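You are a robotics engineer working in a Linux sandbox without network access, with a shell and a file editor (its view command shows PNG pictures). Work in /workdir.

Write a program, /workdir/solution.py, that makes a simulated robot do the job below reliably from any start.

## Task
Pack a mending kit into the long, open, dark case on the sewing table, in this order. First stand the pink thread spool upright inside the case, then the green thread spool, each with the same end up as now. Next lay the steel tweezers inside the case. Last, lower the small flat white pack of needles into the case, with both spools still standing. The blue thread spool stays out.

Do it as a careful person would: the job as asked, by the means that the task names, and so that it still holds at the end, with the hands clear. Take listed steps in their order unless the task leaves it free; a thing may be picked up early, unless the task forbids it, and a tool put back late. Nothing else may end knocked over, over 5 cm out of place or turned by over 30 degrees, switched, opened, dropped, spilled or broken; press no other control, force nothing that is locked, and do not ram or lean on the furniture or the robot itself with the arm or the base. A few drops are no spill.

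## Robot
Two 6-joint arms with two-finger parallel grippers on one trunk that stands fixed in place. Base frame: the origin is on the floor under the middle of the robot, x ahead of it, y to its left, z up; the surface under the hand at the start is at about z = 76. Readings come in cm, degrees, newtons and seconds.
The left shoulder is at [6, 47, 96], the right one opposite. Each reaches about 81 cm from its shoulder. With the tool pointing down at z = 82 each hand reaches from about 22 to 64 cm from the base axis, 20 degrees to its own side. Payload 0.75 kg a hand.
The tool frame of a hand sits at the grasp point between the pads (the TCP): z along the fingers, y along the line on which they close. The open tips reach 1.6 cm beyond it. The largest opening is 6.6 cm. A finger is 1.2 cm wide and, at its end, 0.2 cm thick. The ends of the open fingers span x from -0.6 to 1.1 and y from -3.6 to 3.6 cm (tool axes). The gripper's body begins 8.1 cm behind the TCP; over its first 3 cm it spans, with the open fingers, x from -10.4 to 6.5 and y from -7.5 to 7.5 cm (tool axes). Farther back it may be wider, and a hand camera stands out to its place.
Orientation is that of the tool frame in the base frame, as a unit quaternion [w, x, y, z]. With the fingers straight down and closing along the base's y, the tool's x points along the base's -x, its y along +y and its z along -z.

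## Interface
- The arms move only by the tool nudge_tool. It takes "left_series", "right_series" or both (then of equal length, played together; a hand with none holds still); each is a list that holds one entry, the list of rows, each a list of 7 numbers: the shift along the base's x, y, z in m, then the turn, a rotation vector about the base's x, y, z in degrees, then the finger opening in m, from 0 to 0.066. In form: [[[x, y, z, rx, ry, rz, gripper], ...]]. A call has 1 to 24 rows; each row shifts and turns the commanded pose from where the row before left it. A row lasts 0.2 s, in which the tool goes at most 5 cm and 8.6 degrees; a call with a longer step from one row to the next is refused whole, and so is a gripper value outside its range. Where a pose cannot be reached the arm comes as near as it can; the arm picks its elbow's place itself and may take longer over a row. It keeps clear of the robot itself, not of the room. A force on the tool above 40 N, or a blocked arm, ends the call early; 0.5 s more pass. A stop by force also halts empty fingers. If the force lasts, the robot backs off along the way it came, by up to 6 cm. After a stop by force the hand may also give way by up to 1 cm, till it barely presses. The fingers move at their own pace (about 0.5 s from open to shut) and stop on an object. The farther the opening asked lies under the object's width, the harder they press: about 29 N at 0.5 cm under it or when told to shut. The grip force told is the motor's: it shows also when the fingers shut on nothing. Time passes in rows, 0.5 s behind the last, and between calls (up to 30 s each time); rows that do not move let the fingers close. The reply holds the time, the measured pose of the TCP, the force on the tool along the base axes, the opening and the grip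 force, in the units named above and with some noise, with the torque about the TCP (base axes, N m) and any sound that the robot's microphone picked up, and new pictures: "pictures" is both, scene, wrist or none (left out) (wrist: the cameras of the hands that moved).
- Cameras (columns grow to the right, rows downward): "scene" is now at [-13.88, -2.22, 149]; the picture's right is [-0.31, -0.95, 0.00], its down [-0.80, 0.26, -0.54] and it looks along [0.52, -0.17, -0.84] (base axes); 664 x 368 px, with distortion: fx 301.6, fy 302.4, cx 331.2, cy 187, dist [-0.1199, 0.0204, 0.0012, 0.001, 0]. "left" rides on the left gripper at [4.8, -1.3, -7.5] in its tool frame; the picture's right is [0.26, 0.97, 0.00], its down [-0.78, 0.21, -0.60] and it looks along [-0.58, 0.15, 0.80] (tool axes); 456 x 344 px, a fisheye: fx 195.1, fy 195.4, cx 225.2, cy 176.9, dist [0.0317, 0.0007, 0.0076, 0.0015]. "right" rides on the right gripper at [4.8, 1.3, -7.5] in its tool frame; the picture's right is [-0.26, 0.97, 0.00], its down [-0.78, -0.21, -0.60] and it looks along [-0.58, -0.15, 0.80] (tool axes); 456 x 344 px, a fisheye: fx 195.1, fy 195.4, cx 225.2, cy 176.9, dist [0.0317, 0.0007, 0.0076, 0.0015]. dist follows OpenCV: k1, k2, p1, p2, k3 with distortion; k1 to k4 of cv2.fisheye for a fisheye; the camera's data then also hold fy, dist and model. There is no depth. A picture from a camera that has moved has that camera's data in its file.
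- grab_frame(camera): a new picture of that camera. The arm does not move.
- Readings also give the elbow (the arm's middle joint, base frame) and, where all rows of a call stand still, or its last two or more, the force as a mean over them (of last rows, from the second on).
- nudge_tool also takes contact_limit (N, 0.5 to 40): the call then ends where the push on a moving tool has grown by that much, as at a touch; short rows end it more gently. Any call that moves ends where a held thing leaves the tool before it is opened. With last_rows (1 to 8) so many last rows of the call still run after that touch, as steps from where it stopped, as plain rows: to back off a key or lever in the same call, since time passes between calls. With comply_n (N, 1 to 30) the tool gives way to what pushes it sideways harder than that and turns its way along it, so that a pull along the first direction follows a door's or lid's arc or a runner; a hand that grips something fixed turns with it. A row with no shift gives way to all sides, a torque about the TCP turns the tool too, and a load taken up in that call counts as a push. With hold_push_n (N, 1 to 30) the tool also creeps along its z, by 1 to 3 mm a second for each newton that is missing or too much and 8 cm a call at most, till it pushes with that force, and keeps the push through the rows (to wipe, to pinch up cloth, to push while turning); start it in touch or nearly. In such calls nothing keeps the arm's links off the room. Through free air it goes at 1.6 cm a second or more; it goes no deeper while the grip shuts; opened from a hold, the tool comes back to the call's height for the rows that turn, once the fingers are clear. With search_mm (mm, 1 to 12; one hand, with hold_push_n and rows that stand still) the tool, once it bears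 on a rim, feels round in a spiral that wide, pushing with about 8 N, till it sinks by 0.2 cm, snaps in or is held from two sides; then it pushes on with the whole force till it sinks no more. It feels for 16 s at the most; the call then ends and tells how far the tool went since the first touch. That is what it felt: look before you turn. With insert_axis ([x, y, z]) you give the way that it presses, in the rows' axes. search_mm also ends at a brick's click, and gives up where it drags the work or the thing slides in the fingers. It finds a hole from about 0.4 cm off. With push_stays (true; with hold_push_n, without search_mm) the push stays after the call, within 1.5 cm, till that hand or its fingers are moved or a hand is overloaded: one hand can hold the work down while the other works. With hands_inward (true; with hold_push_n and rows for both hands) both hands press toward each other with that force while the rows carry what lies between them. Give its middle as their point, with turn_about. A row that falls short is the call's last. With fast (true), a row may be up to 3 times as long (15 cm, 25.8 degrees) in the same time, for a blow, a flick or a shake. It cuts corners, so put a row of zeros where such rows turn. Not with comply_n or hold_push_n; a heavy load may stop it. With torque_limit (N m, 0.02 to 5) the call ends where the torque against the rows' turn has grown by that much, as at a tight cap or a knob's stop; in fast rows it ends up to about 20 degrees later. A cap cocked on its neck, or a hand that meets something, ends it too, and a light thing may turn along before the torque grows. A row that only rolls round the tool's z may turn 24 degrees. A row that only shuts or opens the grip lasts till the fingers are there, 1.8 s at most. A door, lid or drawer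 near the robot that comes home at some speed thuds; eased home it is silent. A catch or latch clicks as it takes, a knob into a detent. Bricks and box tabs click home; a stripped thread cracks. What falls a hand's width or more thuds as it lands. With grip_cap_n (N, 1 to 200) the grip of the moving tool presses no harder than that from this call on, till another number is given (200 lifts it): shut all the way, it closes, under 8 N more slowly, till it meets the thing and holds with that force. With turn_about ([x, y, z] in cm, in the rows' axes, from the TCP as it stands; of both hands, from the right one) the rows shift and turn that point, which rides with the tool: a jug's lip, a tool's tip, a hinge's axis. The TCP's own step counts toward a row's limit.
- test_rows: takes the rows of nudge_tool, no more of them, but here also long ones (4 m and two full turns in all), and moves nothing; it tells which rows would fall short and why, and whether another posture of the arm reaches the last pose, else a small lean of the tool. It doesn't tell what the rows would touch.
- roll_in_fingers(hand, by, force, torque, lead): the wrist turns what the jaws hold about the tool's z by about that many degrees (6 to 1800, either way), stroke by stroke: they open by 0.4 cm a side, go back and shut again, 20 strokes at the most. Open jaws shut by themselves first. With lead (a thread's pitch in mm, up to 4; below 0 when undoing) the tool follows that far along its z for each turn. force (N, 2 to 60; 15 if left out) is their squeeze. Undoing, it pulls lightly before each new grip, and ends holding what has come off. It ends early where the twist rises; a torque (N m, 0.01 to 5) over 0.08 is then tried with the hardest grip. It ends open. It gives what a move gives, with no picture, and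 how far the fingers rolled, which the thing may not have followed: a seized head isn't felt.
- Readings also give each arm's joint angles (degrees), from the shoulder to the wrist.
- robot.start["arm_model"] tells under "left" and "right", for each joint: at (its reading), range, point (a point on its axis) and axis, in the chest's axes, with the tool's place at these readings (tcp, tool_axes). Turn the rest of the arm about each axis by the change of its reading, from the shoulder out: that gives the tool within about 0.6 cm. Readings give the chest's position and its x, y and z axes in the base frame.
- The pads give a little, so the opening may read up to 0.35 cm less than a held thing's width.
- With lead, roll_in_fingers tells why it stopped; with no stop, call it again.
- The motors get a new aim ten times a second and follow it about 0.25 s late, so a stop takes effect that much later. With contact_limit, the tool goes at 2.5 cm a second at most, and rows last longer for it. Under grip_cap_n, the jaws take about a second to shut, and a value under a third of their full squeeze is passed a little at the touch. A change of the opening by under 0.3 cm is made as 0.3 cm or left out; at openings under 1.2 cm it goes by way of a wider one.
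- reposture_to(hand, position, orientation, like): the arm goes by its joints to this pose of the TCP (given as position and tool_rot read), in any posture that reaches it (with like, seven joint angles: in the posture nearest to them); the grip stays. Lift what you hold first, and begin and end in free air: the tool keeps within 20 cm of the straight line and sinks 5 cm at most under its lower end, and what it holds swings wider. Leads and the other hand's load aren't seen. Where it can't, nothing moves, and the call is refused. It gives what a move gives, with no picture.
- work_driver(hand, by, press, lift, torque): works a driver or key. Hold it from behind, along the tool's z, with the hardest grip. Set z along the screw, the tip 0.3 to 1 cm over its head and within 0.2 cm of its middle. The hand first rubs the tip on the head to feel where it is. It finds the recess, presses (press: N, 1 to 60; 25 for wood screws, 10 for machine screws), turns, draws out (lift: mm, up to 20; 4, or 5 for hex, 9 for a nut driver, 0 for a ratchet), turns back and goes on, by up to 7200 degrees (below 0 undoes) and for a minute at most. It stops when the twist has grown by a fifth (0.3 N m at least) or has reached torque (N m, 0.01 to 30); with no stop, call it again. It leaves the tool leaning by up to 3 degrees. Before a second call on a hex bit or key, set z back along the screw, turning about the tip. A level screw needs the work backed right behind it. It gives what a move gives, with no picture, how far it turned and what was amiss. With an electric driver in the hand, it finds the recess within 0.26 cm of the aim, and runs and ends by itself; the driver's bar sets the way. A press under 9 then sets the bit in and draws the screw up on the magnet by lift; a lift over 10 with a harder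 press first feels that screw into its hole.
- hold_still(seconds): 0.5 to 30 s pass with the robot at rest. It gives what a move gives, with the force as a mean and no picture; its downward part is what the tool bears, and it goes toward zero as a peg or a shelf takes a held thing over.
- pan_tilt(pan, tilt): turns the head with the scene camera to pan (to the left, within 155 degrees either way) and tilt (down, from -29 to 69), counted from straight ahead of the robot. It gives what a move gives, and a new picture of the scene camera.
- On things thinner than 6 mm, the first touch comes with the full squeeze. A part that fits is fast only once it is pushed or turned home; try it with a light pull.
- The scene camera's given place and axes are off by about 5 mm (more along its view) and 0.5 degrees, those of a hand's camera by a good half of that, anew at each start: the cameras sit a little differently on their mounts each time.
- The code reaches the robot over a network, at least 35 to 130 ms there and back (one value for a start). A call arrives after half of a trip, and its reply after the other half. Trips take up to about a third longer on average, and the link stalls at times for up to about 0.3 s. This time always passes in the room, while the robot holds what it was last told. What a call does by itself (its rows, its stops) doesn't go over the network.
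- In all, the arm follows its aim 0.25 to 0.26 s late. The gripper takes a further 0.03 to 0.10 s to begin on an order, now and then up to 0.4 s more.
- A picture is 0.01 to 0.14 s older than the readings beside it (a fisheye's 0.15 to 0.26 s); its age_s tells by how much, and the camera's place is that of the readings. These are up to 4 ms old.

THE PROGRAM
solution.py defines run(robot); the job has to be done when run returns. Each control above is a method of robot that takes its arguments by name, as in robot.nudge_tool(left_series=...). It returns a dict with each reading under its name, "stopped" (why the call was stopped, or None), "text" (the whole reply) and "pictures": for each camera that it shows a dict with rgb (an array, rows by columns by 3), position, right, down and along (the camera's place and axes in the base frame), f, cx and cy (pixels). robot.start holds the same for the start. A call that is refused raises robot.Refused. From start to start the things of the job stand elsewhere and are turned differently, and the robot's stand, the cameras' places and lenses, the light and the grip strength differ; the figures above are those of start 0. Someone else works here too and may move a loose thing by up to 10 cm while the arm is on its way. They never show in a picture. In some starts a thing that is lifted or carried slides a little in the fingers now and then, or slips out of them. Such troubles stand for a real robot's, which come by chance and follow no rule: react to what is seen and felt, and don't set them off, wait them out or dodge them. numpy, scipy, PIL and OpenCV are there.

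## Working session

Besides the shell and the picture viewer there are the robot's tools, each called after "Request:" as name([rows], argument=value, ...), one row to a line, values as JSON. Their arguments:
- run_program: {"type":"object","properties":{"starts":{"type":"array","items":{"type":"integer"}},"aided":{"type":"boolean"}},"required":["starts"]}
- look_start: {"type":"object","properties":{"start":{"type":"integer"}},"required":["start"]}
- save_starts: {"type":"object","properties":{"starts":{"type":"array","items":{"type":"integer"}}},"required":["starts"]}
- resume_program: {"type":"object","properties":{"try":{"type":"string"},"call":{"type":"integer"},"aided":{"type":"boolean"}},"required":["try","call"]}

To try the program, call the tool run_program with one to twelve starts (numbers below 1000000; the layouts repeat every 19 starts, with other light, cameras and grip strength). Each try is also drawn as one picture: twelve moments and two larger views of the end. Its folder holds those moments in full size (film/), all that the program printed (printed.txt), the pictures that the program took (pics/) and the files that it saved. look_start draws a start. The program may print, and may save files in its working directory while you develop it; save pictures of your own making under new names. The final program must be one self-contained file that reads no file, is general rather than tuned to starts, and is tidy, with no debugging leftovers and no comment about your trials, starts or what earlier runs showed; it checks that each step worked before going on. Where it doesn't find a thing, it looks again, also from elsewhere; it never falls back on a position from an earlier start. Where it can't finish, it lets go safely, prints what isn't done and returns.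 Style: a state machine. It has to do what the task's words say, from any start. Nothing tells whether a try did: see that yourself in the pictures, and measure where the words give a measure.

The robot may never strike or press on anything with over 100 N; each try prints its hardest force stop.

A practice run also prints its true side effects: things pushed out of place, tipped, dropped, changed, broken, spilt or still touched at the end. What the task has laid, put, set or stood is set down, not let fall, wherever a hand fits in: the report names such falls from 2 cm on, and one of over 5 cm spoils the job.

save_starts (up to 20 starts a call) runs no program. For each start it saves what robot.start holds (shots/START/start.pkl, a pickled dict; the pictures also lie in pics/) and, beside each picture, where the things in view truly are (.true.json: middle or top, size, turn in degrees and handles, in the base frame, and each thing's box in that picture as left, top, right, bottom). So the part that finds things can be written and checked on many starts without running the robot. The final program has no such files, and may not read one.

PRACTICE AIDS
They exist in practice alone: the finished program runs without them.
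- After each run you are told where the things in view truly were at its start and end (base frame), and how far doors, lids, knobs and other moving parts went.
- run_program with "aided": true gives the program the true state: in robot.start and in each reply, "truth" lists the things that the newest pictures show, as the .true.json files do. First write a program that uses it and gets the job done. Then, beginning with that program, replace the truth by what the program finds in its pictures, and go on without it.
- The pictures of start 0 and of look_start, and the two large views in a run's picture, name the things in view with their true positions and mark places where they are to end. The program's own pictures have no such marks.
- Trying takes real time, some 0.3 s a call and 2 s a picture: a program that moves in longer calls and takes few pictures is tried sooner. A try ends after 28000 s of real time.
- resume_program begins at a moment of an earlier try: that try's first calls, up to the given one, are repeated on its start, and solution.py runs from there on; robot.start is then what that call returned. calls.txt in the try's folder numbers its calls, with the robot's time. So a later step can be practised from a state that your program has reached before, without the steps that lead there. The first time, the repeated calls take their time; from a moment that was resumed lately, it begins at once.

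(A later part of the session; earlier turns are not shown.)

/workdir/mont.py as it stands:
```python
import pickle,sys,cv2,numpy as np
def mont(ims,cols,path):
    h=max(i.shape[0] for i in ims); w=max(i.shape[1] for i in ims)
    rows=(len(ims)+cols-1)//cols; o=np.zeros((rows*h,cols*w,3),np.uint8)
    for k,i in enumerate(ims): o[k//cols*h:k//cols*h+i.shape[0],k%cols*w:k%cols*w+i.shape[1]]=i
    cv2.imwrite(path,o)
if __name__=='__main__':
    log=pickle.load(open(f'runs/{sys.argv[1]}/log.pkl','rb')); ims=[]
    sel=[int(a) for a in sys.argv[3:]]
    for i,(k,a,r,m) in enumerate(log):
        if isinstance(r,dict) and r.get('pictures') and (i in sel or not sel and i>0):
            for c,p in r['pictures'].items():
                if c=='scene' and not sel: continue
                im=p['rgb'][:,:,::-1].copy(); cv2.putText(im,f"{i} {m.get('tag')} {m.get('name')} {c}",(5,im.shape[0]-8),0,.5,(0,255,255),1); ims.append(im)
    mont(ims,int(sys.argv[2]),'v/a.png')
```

```bash
cd /workdir && ls runs/039_start304 && cat runs/039_start304/printed.txt && cat runs/039_start304/calls.txt | cut -c1-200 | tail -90
```

```text
calls.txt
film
film.png
pics
printed.txt
solution.py
Setback: the fingers do not hold the needle pack
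The kit is packed.
38 96.2 s nudge_tool
39 97.8 s nudge_tool
40 99.5 s nudge_tool
41 101.5 s nudge_tool
42 103.3 s nudge_tool
43 105.1 s nudge_tool
44 109.1 s nudge_tool
45 109.9 s nudge_tool
46 111.5 s nudge_tool
47 112.8 s nudge_tool
48 114.6 s nudge_tool
49 115.4 s nudge_tool
50 116.8 s nudge_tool
51 118.2 s nudge_tool
52 119.4 s nudge_tool
53 120.4 s nudge_tool
54 122.6 s nudge_tool
55 124.7 s nudge_tool
56 126.6 s nudge_tool
57 128.0 s nudge_tool
58 128.8 s nudge_tool
59 139.3 s nudge_tool
60 141.3 s nudge_tool
61 145.7 s nudge_tool
62 146.5 s nudge_tool
63 148.9 s nudge_tool
64 149.7 s nudge_tool
65 151.2 s nudge_tool
66 152.5 s nudge_tool
67 154.3 s nudge_tool
68 155.9 s nudge_tool
69 157.9 s nudge_tool
70 160.5 s nudge_tool
71 161.3 s nudge_tool
72 162.8 s nudge_tool
73 164.4 s nudge_tool
74 165.4 s nudge_tool
75 166.3 s nudge_tool
76 168.0 s nudge_tool
77 169.0 s nudge_tool
78 170.3 s nudge_tool
79 171.3 s nudge_tool
80 172.7 s nudge_tool
81 174.3 s nudge_tool
82 176.5 s nudge_tool
83 178.5 s nudge_tool
84 179.3 s nudge_tool
85 187.2 s nudge_tool
86 188.8 s nudge_tool
87 190.4 s nudge_tool
88 194.4 s nudge_tool
89 195.2 s nudge_tool
90 197.4 s nudge_tool
91 198.2 s nudge_tool
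92 199.7 s nudge_tool
93 200.9 s nudge_tool
94 206.9 s nudge_tool
95 208.1 s nudge_tool
96 209.7 s nudge_tool
97 211.7 s nudge_tool
98 213.1 s nudge_tool
99 213.9 s nudge_tool
100 216.8 s nudge_tool
101 217.5 s nudge_tool
102 221.6 s nudge_tool
103 227.1 s nudge_tool
104 229.2 s nudge_tool
105 230.0 s nudge_tool
106 232.6 s nudge_tool
107 233.4 s nudge_tool
108 234.8 s nudge_tool
109 235.9 s nudge_tool
110 237.1 s nudge_tool
111 239.1 s nudge_tool
112 240.7 s nudge_tool
113 242.7 s nudge_tool
114 244.7 s nudge_tool
115 245.5 s nudge_tool
116 247.2 s nudge_tool
117 248.8 s nudge_tool
118 249.7 s nudge_tool
119 251.7 s nudge_tool
120 252.9 s nudge_tool
121 254.1 s nudge_tool
122 255.9 s nudge_tool
123 257.5 s nudge_tool
124 259.7 s nudge_tool
125 261.1 s nudge_tool
126 261.9 s nudge_tool
127 267.7 s nudge_tool
```

Request:
run_program(starts=[310,311,312,313,314,315,316,317,318])

```text
start 310: the program ran to its end; ended at 265 s after 133 calls; force stops 1, the hardest at 41 N; side effects: none; picture: runs/040_start310/film.png
truly, at the start (base frame, cm): thread spool middle [38.8, 6.2, 78.1], turned -25.0 degrees; eyelet case top [48.3, -2.5, 76.4], turned 88.0 degrees; thread spool middle [28.7, -20.7, 78.1], turned -59.0 degrees; tweezers middle [41.0, 23.3, 76.4], turned -120.0 degrees; black case of eyelet boxes middle [48.3, -2.5, 80.3], turned 88.0 degrees; sealed pack of machine needles middle [34.0, -11.8, 76.4], turned 79.0 degrees; handwheel middle [48.0, 27.3, 93.5], turned to 0.0 degrees (shut 0.0, open 360.0); lamp key middle [50.6, 34.8, 102.5], slid to -0.0 (shut 0.0, open 0.3); thread spool middle [55.5, -23.0, 78.1], turned -90.0 degrees; tack key middle [50.6, 38.6, 102.5], slid to -0.0 (shut 0.0, open 0.3); reverse lever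 middle [40.1, 39.7, 89.2], turned to -0.0 degrees (shut 0.0, open 22.0); seam key middle [50.6, 42.5, 102.5], slid to -0.0 (shut 0.0, open 0.3); winder latch middle [48.3, 48.8, 100.3], turned to 0.0 degrees (shut 0.0, open 48.0); table drawer middle [43.6, -6.0, 66.3], slid to 0.0 (shut 0.0, open 25.0); stitch length dial middle [40.9, 48.8, 89.2], turned to 90.0 degrees (shut 0.0, open 180.0); switch box plug middle [73.7, -16.0, 84.0], turned -90.0 degrees
truly, at the end (base frame, cm): thread spool middle [50.1, -11.6, 78.5], turned -50.0 degrees; eyelet case top [48.3, -2.5, 76.4], turned 88.0 degrees; thread spool middle [45.8, -11.7, 78.5], turned -98.0 degrees; tweezers middle [48.7, 5.5, 76.8], turned 89.0 degrees; black case of eyelet boxes middle [48.3, -2.5, 80.3], turned 88.0 degrees; sealed pack of machine needles middle [48.2, -4.8, 76.8], turned -91.0 degrees; winder latch middle [48.3, 48.8, 100.3], turned to 0.0 degrees (shut 0.0, open 48.0); winder spindle middle [50.0, 52.5, 99.6], turned to 0.0 degrees (shut 0.0, open 360.0); seam key middle [50.6, 42.5, 102.5], slid to -0.0 (shut 0.0, open 0.3); stitch length dial middle [40.9, 48.8, 89.2], turned to 90.0 degrees (shut 0.0, open 180.0); tack key middle [50.6, 38.6, 102.5], slid to -0.0 (shut 0.0, open 0.3); reverse lever middle [40.1, 39.7, 89.2], turned to -0.0 degrees (shut 0.0, open 22.0); lamp key middle [50.6, 34.8, 102.5], slid to -0.0 (shut 0.0, open 0.3); foot pressure screw middle [49.8, 71.3, 101.9], turned to 135.0 degrees (shut 0.0, open 270.0); handwheel middle [48.0, 27.3, 93.5], turned to 0.0 degrees (shut 0.0, open 360.0)
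truly, parts that move: handwheel turns from 0 (shut) to 360 (open) degrees: 0 at the start, 0 to 0 on the way, 0 at the end; lamp key slides from 0 (shut) to 3 (open) mm: -0 at the start, -0 to -0 on the way, -0 at the end; tack key slides from 0 (shut) to 3 (open) mm: -0 at the start, -0 to -0 on the way, -0 at the end; reverse lever turns from 0 (shut) to 22 (open) degrees: -0 at the start, -0 to -0 on the way, -0 at the end; seam key slides from 0 (shut) to 3 (open) mm: -0 at the start, -0 to -0 on the way, -0 at the end; winder latch turns from 0 (shut) to 48 (open) degrees: 0 at the start, 0 to 0 on the way, 0 at the end; table drawer slides from 0 (shut) to 250 (open) mm: 0 at the start, 0 to 0 on the way, 0 at the end; stitch length dial turns from 0 (shut) to 180 (open) degrees: 90 at the start, 90 to 90 on the way, 90 at the end
Setback: the left arm was stopped
The kit is packed.

start 311: the program ran to its end; ended at 219 s after 112 calls; force stops 0; side effects: none; picture: runs/040_start311/film.png
truly, at the start (base frame, cm): thread spool middle [26.6, 14.9, 78.1], turned 85.0 degrees; eyelet case top [45.7, -2.4, 76.4], turned -90.0 degrees; thread spool middle [23.4, -22.8, 78.1], turned -34.0 degrees; tweezers middle [23.3, 5.6, 76.4], turned 83.0 degrees; black case of eyelet boxes middle [45.7, -2.4, 80.3], turned -90.0 degrees; sealed pack of machine needles middle [29.0, -4.8, 76.4], turned 88.0 degrees; handwheel middle [43.0, 22.3, 93.5], turned to 0.0 degrees (shut 0.0, open 360.0); lamp key middle [45.6, 29.8, 102.5], slid to -0.0 (shut 0.0, open 0.3); thread spool middle [51.0, -28.0, 78.1], turned -90.0 degrees; tack key middle [45.6, 33.7, 102.5], slid to -0.0 (shut 0.0, open 0.3); reverse lever middle [35.1, 34.7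, 89.2], turned to -0.0 degrees (shut 0.0, open 22.0); seam key middle [45.6, 37.5, 102.5], slid to -0.0 (shut 0.0, open 0.3); switch box plug middle [68.7, -21.0, 84.0], turned -90.0 degrees; table drawer middle [38.6, -11.0, 66.3], slid to 0.0 (shut 0.0, open 25.0); winder latch middle [43.3, 43.8, 100.3], turned to 0.0 degrees (shut 0.0, open 48.0); thread cone middle [71.5, -3.5, 92.9], turned -90.0 degrees
truly, at the end (base frame, cm): thread spool middle [47.9, -11.6, 78.5], turned -17.0 degrees; eyelet case top [45.6, -2.4, 76.4], turned -90.0 degrees; thread spool middle [43.8, -11.2, 78.5], turned -97.0 degrees; tweezers middle [45.9, 5.0, 76.8], turned 91.0 degrees; black case of eyelet boxes middle [45.6, -2.4, 80.3], turned -90.0 degrees; sealed pack of machine needles middle [46.3, -5.0, 76.8], turned -100.0 degrees; pre-tension nut middle [36.3, 62.5, 98.0], turned to 135.0 degrees (shut 0.0, open 270.0); winder latch middle [43.3, 43.8, 100.3], turned to 0.0 degrees (shut 0.0, open 48.0); winder spindle middle [45.0, 47.5, 99.6], turned to 0.0 degrees (shut 0.0, open 360.0); seam key middle [45.6, 37.5, 102.5], slid to -0.0 (shut 0.0, open 0.3); foot pressure screw middle [44.8, 66.3, 101.9], turned to 135.0 degrees (shut 0.0, open 270.0); stitch length dial middle [35.9, 43.8, 89.2], turned to 90.0 degrees (shut 0.0, open 180.0); tack key middle [45.6, 33.7, 102.5], slid to -0.0 (shut 0.0, open 0.3); reverse lever middle [35.1, 34.7, 89.2], turned to -0.0 degrees (shut 0.0, open 22.0); lamp key middle [45.6, 29.8, 102.5], slid to -0.0 (shut 0.0, open 0.3); handwheel middle [43.0, 22.3, 93.5], turned to 0.0 degrees (shut 0.0, open 360.0)
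truly, parts that move: handwheel turns from 0 (shut) to 360 (open) degrees: 0 at the start, 0 to 0 on the way, 0 at the end; lamp key slides from 0 (shut) to 3 (open) mm: -0 at the start, -0 to -0 on the way, -0 at the end; tack key slides from 0 (shut) to 3 (open) mm: -0 at the start, -0 to -0 on the way, -0 at the end; reverse lever turns from 0 (shut) to 22 (open) degrees: -0 at the start, -0 to -0 on the way, -0 at the end; seam key slides from 0 (shut) to 3 (open) mm: -0 at the start, -0 to -0 on the way, -0 at the end; table drawer slides from 0 (shut) to 250 (open) mm: 0 at the start, 0 to 0 on the way, 0 at the end; winder latch turns from 0 (shut) to 48 (open) degrees: 0 at the start, 0 to 0 on the way, 0 at the end; pre-tension nut turns from 0 (shut) to 270 (open) degrees: 135 at the start, 135 to 135 on the way, 135 at the end
The kit is packed.

start 312: the program ran to its end; ended at 265 s after 128 calls; force stops 0; side effects: none; picture: runs/040_start312/film.png
truly, at the start (base frame, cm): thread spool middle [36.5, 13.0, 78.1], turned -161.0 degrees; thread spool middle [30.4, -10.8, 78.1], turned 107.0 degrees; tweezers middle [38.6, 25.4, 76.4], turned -79.0 degrees; black case of eyelet boxes middle [54.2, 1.3, 80.3], turned -86.0 degrees; sealed pack of machine needles middle [28.9, 5.3, 76.4], turned -177.0 degrees; handwheel middle [48.0, 27.3, 93.5], turned to 0.0 degrees (shut 0.0, open 360.0); lamp key middle [50.6, 34.8, 102.5], slid to -0.0 (shut 0.0, open 0.3); tack key middle [50.6, 38.6, 102.5], slid to -0.0 (shut 0.0, open 0.3); reverse lever middle [40.1, 39.7, 89.2], turned to -0.0 degrees (shut 0.0, open 22.0); seam key middle [50.6, 42.5, 102.5], slid to -0.0 (shut 0.0, open 0.3); winder latch middle [48.3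, 48.8, 100.3], turned to 0.0 degrees (shut 0.0, open 48.0); thread spool middle [55.9, -23.0, 78.1], turned -90.0 degrees; stitch length dial middle [40.9, 48.8, 89.2], turned to 90.0 degrees (shut 0.0, open 180.0); table drawer middle [43.6, -6.0, 66.3], slid to 0.0 (shut 0.0, open 25.0); winder spindle middle [50.0, 52.5, 99.6], turned to 0.0 degrees (shut 0.0, open 360.0); switch box plug middle [73.7, -16.0, 84.0], turned -90.0 degrees
truly, at the end (base frame, cm): thread spool middle [57.0, -3.9, 78.5], turned 132.0 degrees; thread spool middle [56.3, 5.1, 78.5], turned 129.0 degrees; black case of eyelet boxes middle [54.2, 1.3, 80.3], turned -86.0 degrees; sealed pack of machine needles middle [54.1, -7.8, 76.8], turned 95.0 degrees; winder latch middle [48.3, 48.8, 100.3], turned to 0.0 degrees (shut 0.0, open 48.0); pre-tension nut middle [41.3, 67.5, 98.0], turned to 135.0 degrees (shut 0.0, open 270.0); winder spindle middle [50.0, 52.5, 99.6], turned to 0.0 degrees (shut 0.0, open 360.0); seam key middle [50.6, 42.5, 102.5], slid to -0.0 (shut 0.0, open 0.3); stitch length dial middle [40.9, 48.8, 89.2], turned to 90.0 degrees (shut 0.0, open 180.0); tack key middle [50.6, 38.6, 102.5], slid to -0.0 (shut 0.0, open 0.3); reverse lever middle [40.1, 39.7, 89.2], turned to -0.0 degrees (shut 0.0, open 22.0); lamp key middle [50.6, 34.8, 102.5], slid to -0.0 (shut 0.0, open 0.3); foot pressure screw middle [49.8, 71.3, 101.9], turned to 135.0 degrees (shut 0.0, open 270.0); handwheel middle [48.0, 27.3, 93.5], turned to 0.0 degrees (shut 0.0, open 360.0)
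truly, parts that move: handwheel turns from 0 (shut) to 360 (open) degrees: 0 at the start, 0 to 0 on the way, 0 at the end; lamp key slides from 0 (shut) to 3 (open) mm: -0 at the start, -0 to -0 on the way, -0 at the end; tack key slides from 0 (shut) to 3 (open) mm: -0 at the start, -0 to -0 on the way, -0 at the end; reverse lever turns from 0 (shut) to 22 (open) degrees: -0 at the start, -0 to -0 on the way, -0 at the end; seam key slides from 0 (shut) to 3 (open) mm: -0 at the start, -0 to -0 on the way, -0 at the end; winder latch turns from 0 (shut) to 48 (open) degrees: 0 at the start, 0 to 0 on the way, 0 at the end; stitch length dial turns from 0 (shut) to 180 (open) degrees: 90 at the start, 90 to 90 on the way, 90 at the end; table drawer slides from 0 (shut) to 250 (open) mm: 0 at the start, 0 to 0 on the way, 0 at the end
Setback: the green spool must have been moved
The kit is packed.

start 313: the program ran to its end; ended at 297 s after 138 calls; force stops 0; side effects: none; picture: runs/040_start313/film.png
truly, at the start (base frame, cm): thread spool middle [54.7, 23.2, 78.1], turned 35.0 degrees; thread spool middle [43.2, -6.6, 78.1], turned -18.0 degrees; tweezers middle [31.3, 18.6, 76.4], turned 112.0 degrees; black case of eyelet boxes middle [56.1, 0.2, 80.3], turned -98.0 degrees; sealed pack of machine needles middle [37.8, -14.7, 76.4], turned -38.0 degrees; handwheel middle [48.0, 27.3, 93.5], turned to 0.0 degrees (shut 0.0, open 360.0); lamp key middle [50.6, 34.8, 102.5], slid to -0.0 (shut 0.0, open 0.3); tack key middle [50.6, 38.7, 102.5], slid to -0.0 (shut 0.0, open 0.3); reverse lever middle [40.1, 39.7, 89.2], turned to -0.0 degrees (shut 0.0, open 22.0); seam key middle [50.6, 42.5, 102.5], slid to -0.0 (shut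 0.0, open 0.3); thread spool middle [56.6, -23.0, 78.1], turned -90.0 degrees; winder latch middle [48.3, 48.8, 100.3], turned to 0.0 degrees (shut 0.0, open 48.0); stitch length dial middle [40.9, 48.8, 89.2], turned to 90.0 degrees (shut 0.0, open 180.0); table drawer middle [43.6, -6.0, 66.3], slid to 0.0 (shut 0.0, open 25.0); winder spindle middle [50.0, 52.5, 99.6], turned to 0.0 degrees (shut 0.0, open 360.0); main switch middle [64.5, 22.0, 82.6], turned to 180.0 degrees (shut 0.0, open 180.0)
truly, at the end (base frame, cm): thread spool middle [58.8, 9.4, 78.5], turned -41.0 degrees; eyelet case top [56.1, 0.2, 76.4], turned -98.0 degrees; thread spool middle [57.1, 4.4, 78.5], turned 34.0 degrees; black case of eyelet boxes middle [56.1, 0.2, 80.3], turned -98.0 degrees; sealed pack of machine needles middle [56.7, -1.3, 76.8], turned 93.0 degrees; winder latch middle [48.3, 48.8, 100.3], turned to 0.0 degrees (shut 0.0, open 48.0); pre-tension nut middle [41.3, 67.5, 98.0], turned to 135.0 degrees (shut 0.0, open 270.0); winder spindle middle [50.0, 52.5, 99.6], turned to 0.0 degrees (shut 0.0, open 360.0); seam key middle [50.6, 42.5, 102.5], slid to -0.0 (shut 0.0, open 0.3); stitch length dial middle [40.9, 48.8, 89.2], turned to 90.0 degrees (shut 0.0, open 180.0); tack key middle [50.6, 38.7, 102.5], slid to -0.0 (shut 0.0, open 0.3); reverse lever middle [40.1, 39.7, 89.2], turned to -0.0 degrees (shut 0.0, open 22.0); lamp key middle [50.6, 34.8, 102.5], slid to -0.0 (shut 0.0, open 0.3); foot pressure screw middle [49.8, 71.3, 101.9], turned to 135.0 degrees (shut 0.0, open 270.0); handwheel middle [48.0, 27.3, 93.5], turned to 0.0 degrees (shut 0.0, open 360.0)
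truly, parts that move: handwheel turns from 0 (shut) to 360 (open) degrees: 0 at the start, 0 to 0 on the way, 0 at the end; lamp key slides from 0 (shut) to 3 (open) mm: -0 at the start, -0 to -0 on the way, -0 at the end; tack key slides from 0 (shut) to 3 (open) mm: -0 at the start, -0 to -0 on the way, -0 at the end; reverse lever turns from 0 (shut) to 22 (open) degrees: -0 at the start, -0 to -0 on the way, -0 at the end; seam key slides from 0 (shut) to 3 (open) mm: -0 at the start, -0 to -0 on the way, -0 at the end; winder latch turns from 0 (shut) to 48 (open) degrees: 0 at the start, 0 to 0 on the way, 0 at the end; stitch length dial turns from 0 (shut) to 180 (open) degrees: 90 at the start, 90 to 90 on the way, 90 at the end; table drawer slides from 0 (shut) to 250 (open) mm: 0 at the start, 0 to 0 on the way, 0 at the end
The kit is packed.

start 314: the program ran to its end; ended at 243 s after 122 calls; force stops 0; side effects: none; picture: runs/040_start314/film.png
truly, at the start (base frame, cm): thread spool middle [41.3, 6.6, 78.1], turned -25.0 degrees; thread spool middle [37.2, -25.6, 78.1], turned -146.0 degrees; tweezers middle [30.0, 0.9, 76.4], turned -120.0 degrees; black case of eyelet boxes middle [52.8, -0.9, 80.3], turned -85.0 degrees; sealed pack of machine needles middle [29.7, -24.9, 76.4], turned -164.0 degrees; handwheel middle [48.0, 17.3, 93.5], turned to 0.0 degrees (shut 0.0, open 360.0); lamp key middle [50.6, 24.8, 102.5], slid to -0.0 (shut 0.0, open 0.3); tack key middle [50.6, 28.6, 102.5], slid to -0.0 (shut 0.0, open 0.3); reverse lever middle [40.1, 29.7, 89.2], turned to -0.0 degrees (shut 0.0, open 22.0); winder latch middle [48.3, 38.8, 100.3], turned to 0.0 degrees (shut 0.0, open 48.0); stitch length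 dial middle [40.9, 38.8, 89.2], turned to 90.0 degrees (shut 0.0, open 180.0); main switch middle [64.5, 12.0, 82.6], turned to 180.0 degrees (shut 0.0, open 180.0); thread spool middle [54.5, -33.0, 78.1], turned -90.0 degrees; thread cone middle [76.5, 4.5, 92.9], turned -90.0 degrees
truly, at the end (base frame, cm): thread spool middle [55.9, -10.1, 78.5], turned -69.0 degrees; eyelet case top [52.8, -0.9, 76.4], turned -85.0 degrees; thread spool middle [52.3, -10.7, 78.5], turned -140.0 degrees; tweezers middle [52.3, 6.9, 76.8], turned -82.0 degrees; black case of eyelet boxes middle [52.8, -0.9, 80.3], turned -85.0 degrees; sealed pack of machine needles middle [54.1, -2.7, 76.8], turned -82.0 degrees; pre-tension nut middle [41.3, 57.5, 98.0], turned to 135.0 degrees (shut 0.0, open 270.0); foot pressure screw middle [49.8, 61.3, 101.9], turned to 135.0 degrees (shut 0.0, open 270.0); winder latch middle [48.3, 38.8, 100.3], turned to 0.0 degrees (shut 0.0, open 48.0); winder spindle middle [50.0, 42.5, 99.6], turned to 0.0 degrees (shut 0.0, open 360.0); tension nut middle [42.1, 57.6, 87.7], turned to 135.0 degrees (shut 0.0, open 270.0); stitch length dial middle [40.9, 38.8, 89.2], turned to 90.0 degrees (shut 0.0, open 180.0); seam key middle [50.6, 32.5, 102.5], slid to -0.0 (shut 0.0, open 0.3); tack key middle [50.6, 28.6, 102.5], slid to -0.0 (shut 0.0, open 0.3); reverse lever middle [40.1, 29.7, 89.2], turned to -0.0 degrees (shut 0.0, open 22.0); lamp key middle [50.6, 24.8, 102.5], slid to -0.0 (shut 0.0, open 0.3)
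truly, parts that move: handwheel turns from 0 (shut) to 360 (open) degrees: 0 at the start, 0 to 0 on the way, 0 at the end; lamp key slides from 0 (shut) to 3 (open) mm: -0 at the start, -0 to -0 on the way, -0 at the end; tack key slides from 0 (shut) to 3 (open) mm: -0 at the start, -0 to -0 on the way, -0 at the end; reverse lever turns from 0 (shut) to 22 (open) degrees: -0 at the start, -0 to -0 on the way, -0 at the end; winder latch turns from 0 (shut) to 48 (open) degrees: 0 at the start, 0 to 0 on the way, 0 at the end; stitch length dial turns from 0 (shut) to 180 (open) degrees: 90 at the start, 90 to 90 on the way, 90 at the end; main switch turns from 0 (shut) to 180 (open) degrees: 180 at the start, 180 to 180 on the way, 180 at the end; pre-tension nut turns from 0 (shut) to 270 (open) degrees: 135 at the start, 135 to 135 on the way, 135 at the end
Setback: the needle pack must have been moved
The kit is packed.

start 315: the program ran to its end; ended at 277 s after 138 calls; force stops 0; side effects: none; picture: runs/040_start315/film.png
truly, at the start (base frame, cm): thread spool middle [46.0, 16.4, 78.1], turned 131.0 degrees; thread spool middle [29.9, -24.7, 78.1], turned 56.0 degrees; tweezers middle [27.0, 15.3, 76.4], turned 133.0 degrees; black case of eyelet boxes middle [51.5, -5.9, 80.3], turned -86.0 degrees; sealed pack of machine needles middle [36.7, -15.4, 76.4], turned 16.0 degrees; handwheel middle [43.0, 22.3, 93.5], turned to 0.0 degrees (shut 0.0, open 360.0); lamp key middle [45.6, 29.8, 102.5], slid to -0.0 (shut 0.0, open 0.3); tack key middle [45.6, 33.7, 102.5], slid to -0.0 (shut 0.0, open 0.3); reverse lever middle [35.1, 34.7, 89.2], turned to -0.0 degrees (shut 0.0, open 22.0); thread spool middle [55.0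, -30.0, 78.1], turned -90.0 degrees; seam key middle [45.6, 37.5, 102.5], slid to -0.0 (shut 0.0, open 0.3); switch box plug middle [68.7, -21.0, 84.0], turned -90.0 degrees; winder latch middle [43.3, 43.8, 100.3], turned to 0.0 degrees (shut 0.0, open 48.0); main switch middle [59.5, 17.0, 82.6], turned to 180.0 degrees (shut 0.0, open 180.0); table drawer middle [38.6, -11.0, 66.3], slid to 0.0 (shut 0.0, open 25.0); stitch length dial middle [35.9, 43.8, 89.2], turned to 90.0 degrees (shut 0.0, open 180.0)
truly, at the end (base frame, cm): thread spool middle [50.2, -14.7, 78.5], turned 164.0 degrees; eyelet case top [51.4, -6.0, 76.4], turned -86.0 degrees; thread spool middle [54.3, -14.4, 78.5], turned -164.0 degrees; tweezers middle [51.5, 2.5, 76.8], turned -73.0 degrees; black case of eyelet boxes middle [51.4, -6.0, 80.3], turned -86.0 degrees; sealed pack of machine needles middle [52.5, -7.5, 76.8], turned 93.0 degrees; pre-tension nut middle [36.3, 62.5, 98.0], turned to 135.0 degrees (shut 0.0, open 270.0); winder latch middle [43.3, 43.8, 100.3], turned to 0.0 degrees (shut 0.0, open 48.0); winder spindle middle [45.0, 47.5, 99.6], turned to 0.0 degrees (shut 0.0, open 360.0); seam key middle [45.6, 37.5, 102.5], slid to -0.0 (shut 0.0, open 0.3); foot pressure screw middle [44.8, 66.3, 101.9], turned to 135.0 degrees (shut 0.0, open 270.0); stitch length dial middle [35.9, 43.8, 89.2], turned to 90.0 degrees (shut 0.0, open 180.0); tack key middle [45.6, 33.7, 102.5], slid to -0.0 (shut 0.0, open 0.3); tension nut middle [37.0, 62.6, 87.7], turned to 135.0 degrees (shut 0.0, open 270.0); reverse lever middle [35.1, 34.7, 89.2], turned to -0.0 degrees (shut 0.0, open 22.0); lamp key middle [45.6, 29.8, 102.5], slid to -0.0 (shut 0.0, open 0.3)
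truly, parts that move: handwheel turns from 0 (shut) to 360 (open) degrees: 0 at the start, 0 to 0 on the way, 0 at the end; lamp key slides from 0 (shut) to 3 (open) mm: -0 at the start, -0 to -0 on the way, -0 at the end; tack key slides from 0 (shut) to 3 (open) mm: -0 at the start, -0 to -0 on the way, -0 at the end; reverse lever turns from 0 (shut) to 22 (open) degrees: -0 at the start, -0 to -0 on the way, -0 at the end; seam key slides from 0 (shut) to 3 (open) mm: -0 at the start, -0 to -0 on the way, -0 at the end; winder latch turns from 0 (shut) to 48 (open) degrees: 0 at the start, 0 to 0 on the way, 0 at the end; main switch turns from 0 (shut) to 180 (open) degrees: 180 at the start, 180 to 180 on the way, 180 at the end; table drawer slides from 0 (shut) to 250 (open) mm: 0 at the start, 0 to 0 on the way, 0 at the end
The kit is packed.

start 316: the program ran to its end; ended at 229 s after 115 calls; force stops 0; side effects: none; picture: runs/040_start316/film.png
truly, at the start (base frame, cm): thread spool middle [47.5, 25.2, 78.1], turned -104.0 degrees; eyelet case top [45.0, 6.5, 76.4], turned 173.0 degrees; thread spool middle [50.8, -8.1, 78.1], turned 78.0 degrees; tweezers middle [32.2, 21.1, 76.4], turned -23.0 degrees; black case of eyelet boxes middle [45.0, 6.5, 80.3], turned 173.0 degrees; sealed pack of machine needles middle [42.0, -12.8, 76.4], turned -78.0 degrees; handwheel middle [48.0, 27.3, 93.5], turned to 0.0 degrees (shut 0.0, open 360.0); lamp key middle [50.6, 34.8, 102.5], slid to -0.0 (shut 0.0, open 0.3); tack key middle [50.6, 38.7, 102.5], slid to -0.0 (shut 0.0, open 0.3); reverse lever middle [40.1, 39.7, 89.2], turned to -0.0 degrees (shut 0.0, open 22.0); seam key middle [50.6, 42.5, 102.5], slid to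 -0.0 (shut 0.0, open 0.3); thread spool middle [55.4, -23.0, 78.1], turned -90.0 degrees; winder latch middle [48.3, 48.8, 100.3], turned to 0.0 degrees (shut 0.0, open 48.0); table drawer middle [43.6, -6.0, 66.3], slid to 0.0 (shut 0.0, open 25.0); stitch length dial middle [40.9, 48.8, 89.2], turned to 90.0 degrees (shut 0.0, open 180.0); winder spindle middle [50.0, 52.5, 99.6], turned to 0.0 degrees (shut 0.0, open 360.0)
truly, at the end (base frame, cm): thread spool middle [43.5, 4.2, 78.5], turned 57.0 degrees; eyelet case top [44.9, 6.5, 76.4], turned 173.0 degrees; thread spool middle [43.6, 9.8, 78.5], turned 55.0 degrees; tweezers middle [51.1, 5.6, 76.8], turned -13.0 degrees; black case of eyelet boxes middle [44.9, 6.5, 80.3], turned 173.0 degrees; sealed pack of machine needles middle [36.0, 8.4, 76.8], turned 173.0 degrees; winder latch middle [48.3, 48.8, 100.3], turned to 0.0 degrees (shut 0.0, open 48.0); pre-tension nut middle [41.3, 67.5, 98.0], turned to 135.0 degrees (shut 0.0, open 270.0); winder spindle middle [50.0, 52.5, 99.6], turned to 0.0 degrees (shut 0.0, open 360.0); seam key middle [50.6, 42.5, 102.5], slid to -0.0 (shut 0.0, open 0.3); stitch length dial middle [40.9, 48.8, 89.2], turned to 90.0 degrees (shut 0.0, open 180.0); tack key middle [50.6, 38.7, 102.5], slid to -0.0 (shut 0.0, open 0.3); reverse lever middle [40.1, 39.7, 89.2], turned to -0.0 degrees (shut 0.0, open 22.0); lamp key middle [50.6, 34.8, 102.5], slid to -0.0 (shut 0.0, open 0.3); foot pressure screw middle [49.8, 71.3, 101.9], turned to 135.0 degrees (shut 0.0, open 270.0); tension nut middle [42.0, 67.6, 87.7], turned to 135.0 degrees (shut 0.0, open 270.0)
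truly, parts that move: handwheel turns from 0 (shut) to 360 (open) degrees: 0 at the start, 0 to 0 on the way, 0 at the end; lamp key slides from 0 (shut) to 3 (open) mm: -0 at the start, -0 to -0 on the way, -0 at the end; tack key slides from 0 (shut) to 3 (open) mm: -0 at the start, -0 to -0 on the way, -0 at the end; reverse lever turns from 0 (shut) to 22 (open) degrees: -0 at the start, -0 to -0 on the way, -0 at the end; seam key slides from 0 (shut) to 3 (open) mm: -0 at the start, -0 to -0 on the way, -0 at the end; winder latch turns from 0 (shut) to 48 (open) degrees: 0 at the start, 0 to 0 on the way, 0 at the end; table drawer slides from 0 (shut) to 250 (open) mm: 0 at the start, 0 to 0 on the way, 0 at the end; stitch length dial turns from 0 (shut) to 180 (open) degrees: 90 at the start, 90 to 90 on the way, 90 at the end
The kit is packed.

start 317: the program ran to its end; ended at 203 s after 109 calls; force stops 0; side effects: none; picture: runs/040_start317/film.png
truly, at the start (base frame, cm): thread spool middle [42.4, 23.4, 78.1], turned -143.0 degrees; thread spool middle [34.5, -18.0, 78.1], turned -82.0 degrees; tweezers middle [34.1, 22.7, 76.4], turned -58.0 degrees; black case of eyelet boxes middle [47.0, 4.1, 80.3], turned 91.0 degrees; sealed pack of machine needles middle [32.8, 7.1, 76.4], turned -177.0 degrees; lamp key middle [45.6, 34.8, 102.5], slid to -0.0 (shut 0.0, open 0.3); handwheel middle [43.0, 27.3, 93.5], turned to 0.0 degrees (shut 0.0, open 360.0); tack key middle [45.6, 38.6, 102.5], slid to -0.0 (shut 0.0, open 0.3); seam key middle [45.6, 42.5, 102.5], slid to -0.0 (shut 0.0, open 0.3); reverse lever middle [35.1, 39.7, 89.2], turned to -0.0 degrees (shut 0.0, open 22.0); winder latch middle [43.3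, 48.8, 100.3], turned to 0.0 degrees (shut 0.0, open 48.0); stitch length dial middle [35.9, 48.8, 89.2], turned to 90.0 degrees (shut 0.0, open 180.0); winder spindle middle [45.0, 52.5, 99.6], turned to 0.0 degrees (shut 0.0, open 360.0); thread spool middle [50.3, -23.0, 78.1], turned -90.0 degrees; table drawer middle [38.6, -6.0, 66.3], slid to 0.0 (shut 0.0, open 25.0); main switch middle [59.5, 22.0, 82.6], turned to 180.0 degrees (shut 0.0, open 180.0)
truly, at the end (base frame, cm): thread spool middle [44.7, 12.6, 78.5], turned -79.0 degrees; eyelet case top [47.0, 4.1, 76.4], turned 91.0 degrees; thread spool middle [46.8, -5.3, 78.5], turned -127.0 degrees; tweezers middle [47.3, 8.5, 76.8], turned -101.0 degrees; black case of eyelet boxes middle [47.0, 4.1, 80.3], turned 91.0 degrees; sealed pack of machine needles middle [47.3, -0.5, 76.8], turned -90.0 degrees; winder latch middle [43.3, 48.8, 100.3], turned to 0.0 degrees (shut 0.0, open 48.0); winder spindle middle [45.0, 52.5, 99.6], turned to 0.0 degrees (shut 0.0, open 360.0); seam key middle [45.6, 42.5, 102.5], slid to -0.0 (shut 0.0, open 0.3); pre-tension nut middle [36.3, 67.5, 98.0], turned to 135.0 degrees (shut 0.0, open 270.0); tack key middle [45.6, 38.6, 102.5], slid to -0.0 (shut 0.0, open 0.3); stitch length dial middle [35.9, 48.8, 89.2], turned to 90.0 degrees (shut 0.0, open 180.0); lamp key middle [45.6, 34.8, 102.5], slid to -0.0 (shut 0.0, open 0.3); reverse lever middle [35.1, 39.7, 89.2], turned to -0.0 degrees (shut 0.0, open 22.0); handwheel middle [43.0, 27.3, 93.5], turned to 0.0 degrees (shut 0.0, open 360.0)
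truly, parts that move: lamp key slides from 0 (shut) to 3 (open) mm: -0 at the start, -0 to -0 on the way, -0 at the end; handwheel turns from 0 (shut) to 360 (open) degrees: 0 at the start, 0 to 0 on the way, 0 at the end; tack key slides from 0 (shut) to 3 (open) mm: -0 at the start, -0 to -0 on the way, -0 at the end; seam key slides from 0 (shut) to 3 (open) mm: -0 at the start, -0 to -0 on the way, -0 at the end; reverse lever turns from 0 (shut) to 22 (open) degrees: -0 at the start, -0 to -0 on the way, -0 at the end; winder latch turns from 0 (shut) to 48 (open) degrees: 0 at the start, 0 to 0 on the way, 0 at the end; stitch length dial turns from 0 (shut) to 180 (open) degrees: 90 at the start, 90 to 90 on the way, 90 at the end; winder spindle turns from 0 (shut) to 360 (open) degrees: 0 at the start, 0 to 0 on the way, 0 at the end
The kit is packed.

start 318: the program ran to its end; ended at 210 s after 108 calls; force stops 0; side effects: none; picture: runs/040_start318/film.png
truly, at the start (base frame, cm): thread spool middle [41.4, 9.1, 78.1], turned 61.0 degrees; thread spool middle [38.9, -15.4, 78.1], turned -8.0 degrees; tweezers middle [34.6, 12.6, 76.4], turned -99.0 degrees; black case of eyelet boxes middle [55.5, -10.1, 80.3], turned -79.0 degrees; sealed pack of machine needles middle [31.4, -6.3, 76.4], turned -160.0 degrees; handwheel middle [48.0, 17.3, 93.5], turned to 0.0 degrees (shut 0.0, open 360.0); lamp key middle [50.6, 24.8, 102.5], slid to -0.0 (shut 0.0, open 0.3); tack key middle [50.6, 28.7, 102.5], slid to -0.0 (shut 0.0, open 0.3); reverse lever middle [40.1, 29.7, 89.2], turned to -0.0 degrees (shut 0.0, open 22.0); seam key middle [50.6, 32.5, 102.5], slid to -0.0 (shut 0.0, open 0.3); winder latch middle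 [48.3, 38.8, 100.3], turned to 0.0 degrees (shut 0.0, open 48.0); thread spool middle [53.1, -33.0, 78.1], turned -90.0 degrees; stitch length dial middle [40.9, 38.8, 89.2], turned to 90.0 degrees (shut 0.0, open 180.0); table drawer middle [43.6, -16.0, 66.3], slid to 0.0 (shut 0.0, open 25.0); winder spindle middle [50.0, 42.5, 99.6], turned to 0.0 degrees (shut 0.0, open 360.0)
truly, at the end (base frame, cm): thread spool middle [59.2, -16.2, 78.5], turned 18.0 degrees; thread spool middle [57.2, -6.9, 78.5], turned 115.0 degrees; tweezers middle [55.4, -11.3, 76.8], turned -79.0 degrees; black case of eyelet boxes middle [55.5, -10.1, 80.3], turned -79.0 degrees; sealed pack of machine needles middle [55.9, -20.4, 76.8], turned 107.0 degrees; pre-tension nut middle [41.3, 57.5, 98.0], turned to 135.0 degrees (shut 0.0, open 270.0); foot pressure screw middle [49.8, 61.3, 101.9], turned to 135.0 degrees (shut 0.0, open 270.0); winder latch middle [48.3, 38.8, 100.3], turned to 0.0 degrees (shut 0.0, open 48.0); winder spindle middle [50.0, 42.5, 99.6], turned to 0.0 degrees (shut 0.0, open 360.0); stitch length dial middle [40.9, 38.8, 89.2], turned to 90.0 degrees (shut 0.0, open 180.0); tension nut middle [42.0, 57.6, 87.7], turned to 135.0 degrees (shut 0.0, open 270.0); seam key middle [50.6, 32.5, 102.5], slid to -0.0 (shut 0.0, open 0.3); tack key middle [50.6, 28.7, 102.5], slid to -0.0 (shut 0.0, open 0.3); reverse lever middle [40.1, 29.7, 89.2], turned to -0.0 degrees (shut 0.0, open 22.0); lamp key middle [50.6, 24.8, 102.5], slid to -0.0 (shut 0.0, open 0.3)
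truly, parts that move: handwheel turns from 0 (shut) to 360 (open) degrees: 0 at the start, 0 to 0 on the way, 0 at the end; lamp key slides from 0 (shut) to 3 (open) mm: -0 at the start, -0 to -0 on the way, -0 at the end; tack key slides from 0 (shut) to 3 (open) mm: -0 at the start, -0 to -0 on the way, -0 at the end; reverse lever turns from 0 (shut) to 22 (open) degrees: -0 at the start, -0 to -0 on the way, -0 at the end; seam key slides from 0 (shut) to 3 (open) mm: -0 at the start, -0 to -0 on the way, -0 at the end; winder latch turns from 0 (shut) to 48 (open) degrees: 0 at the start, 0 to 0 on the way, 0 at the end; stitch length dial turns from 0 (shut) to 180 (open) degrees: 90 at the start, 90 to 90 on the way, 90 at the end; table drawer slides from 0 (shut) to 250 (open) mm: 0 at the start, 0 to 0 on the way, 0 at the end
The kit is packed.
```

```bash
cd /workdir && for s in 312 313 310; do echo == $s; ls runs/040_start$s/pics | grep png | tail -8; done; grep -n -i -v "nudge_tool$" runs/040_start310/calls.txt | head; cat pm.py; ls runs/039_start304/pics | grep png | tail -30
```

```text
== 312
123_right.png
123_scene.png
130_right.png
130_scene.png
133_right.png
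133_scene.png
143_right.png
143_scene.png
== 313
133_right.png
133_scene.png
141_right.png
141_scene.png
145_right.png
145_scene.png
153_right.png
153_scene.png
== 310
139_right.png
139_scene.png
143_right.png
143_scene.png
151_right.png
151_scene.png
153_right.png
153_scene.png
1:1 0.8 s reposture_to
3:3 5.3 s reposture_to
5:5 10.1 s pan_tilt
6:6 11.6 s pan_tilt
70:70 139.7 s reposture_to
import sys,glob,cv2
from mont import mont
run,cols=sys.argv[1],int(sys.argv[2]); ims=[]
for n in sys.argv[3:]:
    for f in sorted(glob.glob(f'runs/{run}/pics/{int(n):03d}_*.png')):
        im=cv2.imread(f); cv2.putText(im,f.split('/')[-1],(5,im.shape[0]-8),0,.5,(0,255,255),1); ims.append(im)
mont(ims,cols,'v/a.png')
069_right.png
069_scene.png
074_left.png
074_scene.png
076_left.png
076_scene.png
084_left.png
084_scene.png
088_left.png
088_scene.png
098_left.png
098_scene.png
104_right.png
104_scene.png
106_right.png
106_scene.png
115_right.png
115_scene.png
117_right.png
117_scene.png
122_right.png
122_scene.png
124_right.png
124_scene.png
132_right.png
132_scene.png
135_right.png
135_scene.png
143_right.png
143_scene.png
```

View /workdir/runs/040_start312/film.png

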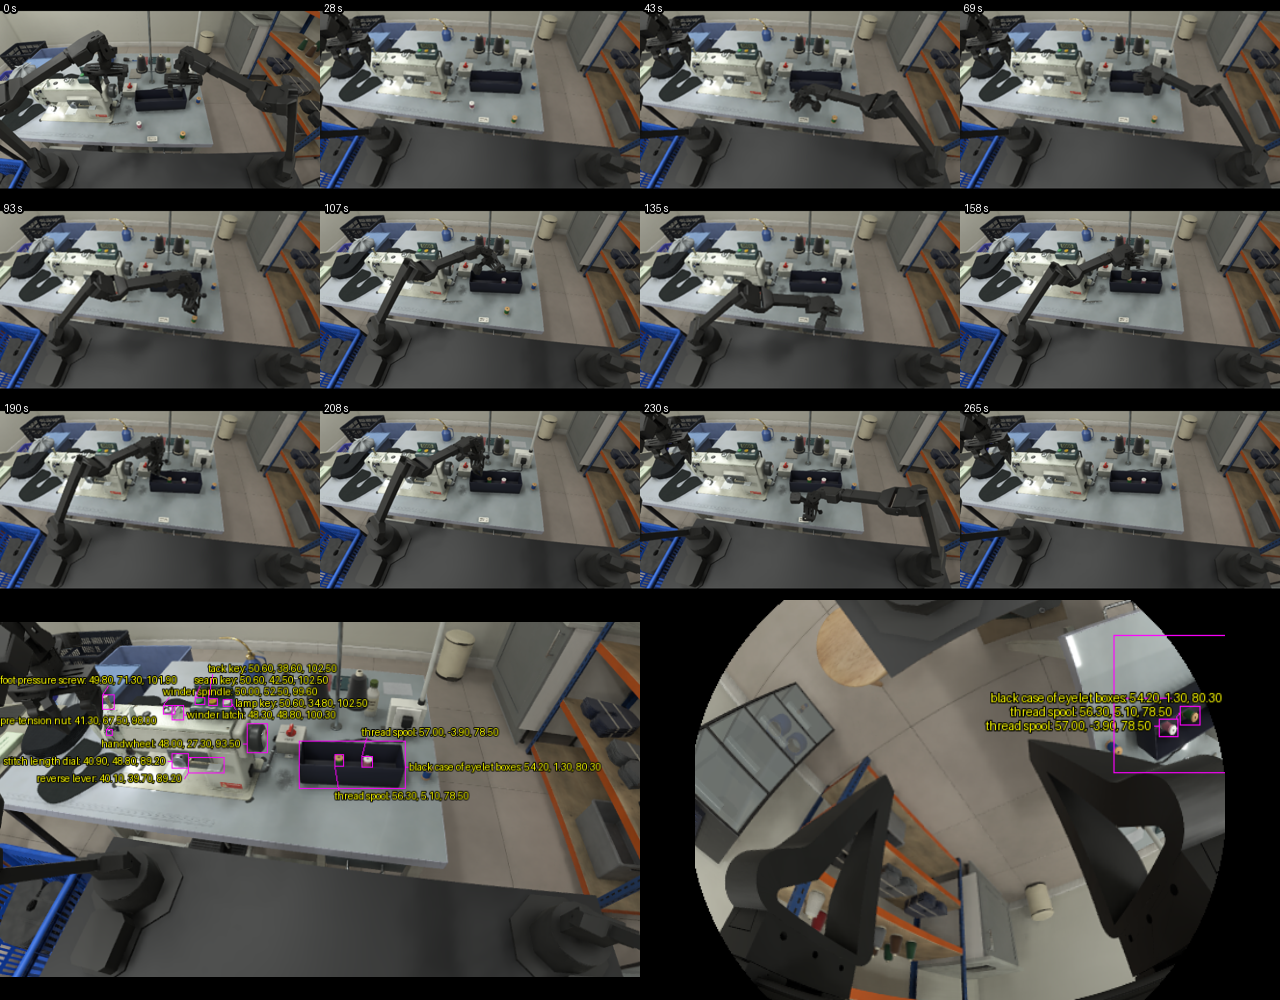

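View /workdir/runs/040_start313/film.png

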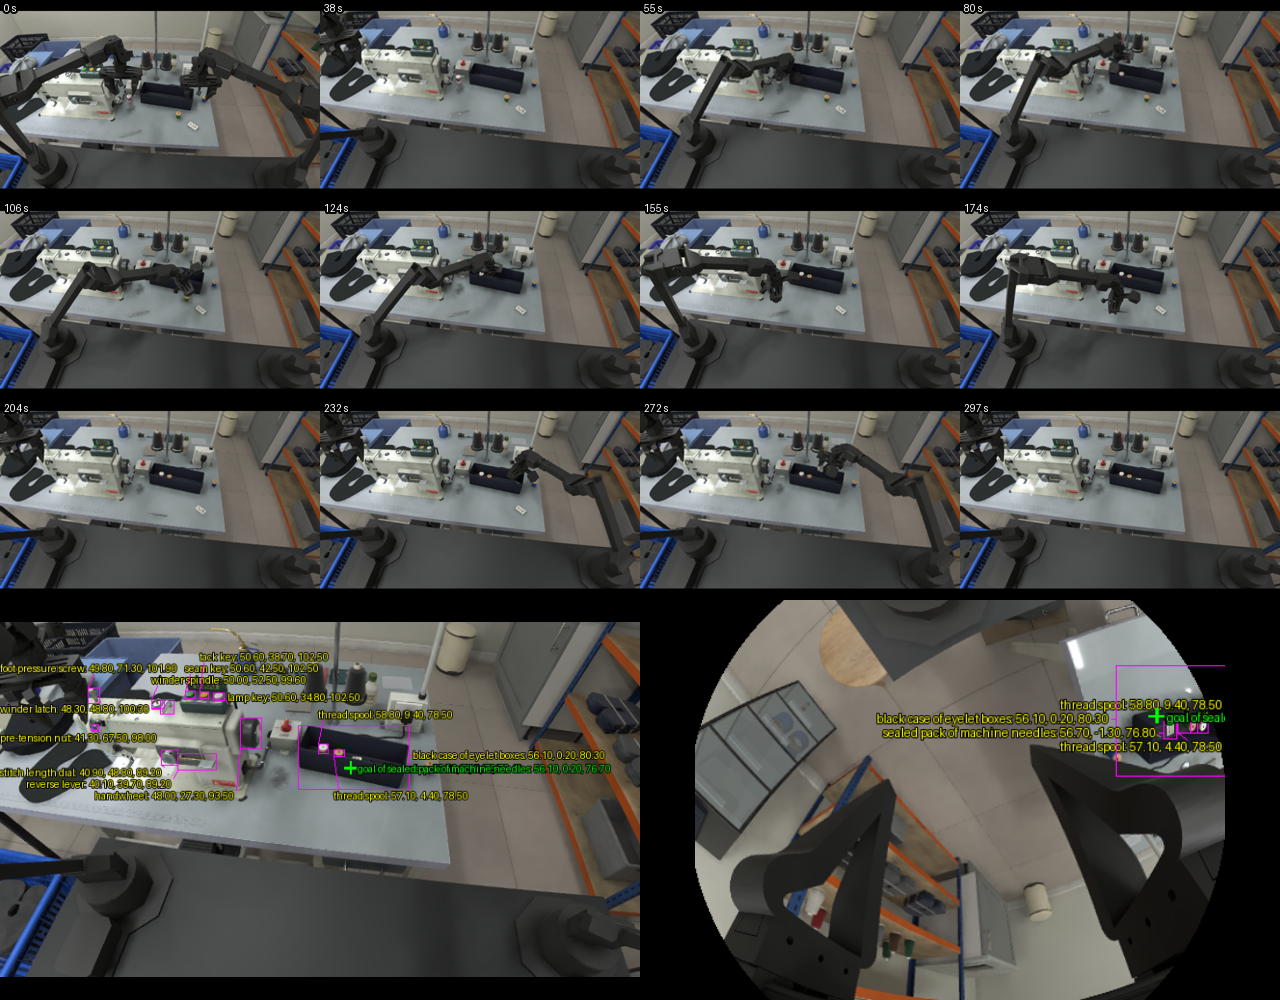

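```bash
cd /workdir && python - <<'E'
import cv2, numpy as np
fs=['runs/040_start312/pics/133_right.png','runs/040_start312/pics/143_right.png','runs/040_start313/pics/145_right.png','runs/040_start313/pics/153_right.png']
ims=[]
for f in fs:
    im=cv2.imread(f)
    im=(255*(im/255.)**0.65).astype(np.uint8)
    im=cv2.resize(im,None,fx=1.7,fy=1.7,interpolation=cv2.INTER_CUBIC)
    cv2.putText(im,f[5:],(5,im.shape[0]-8),0,.6,(0,255,255),1); ims.append(im)
cv2.imwrite('v/end_312_313.png',np.vstack([np.hstack(ims[:2]),np.hstack(ims[2:])]))
E
```

```text
(no output)
```

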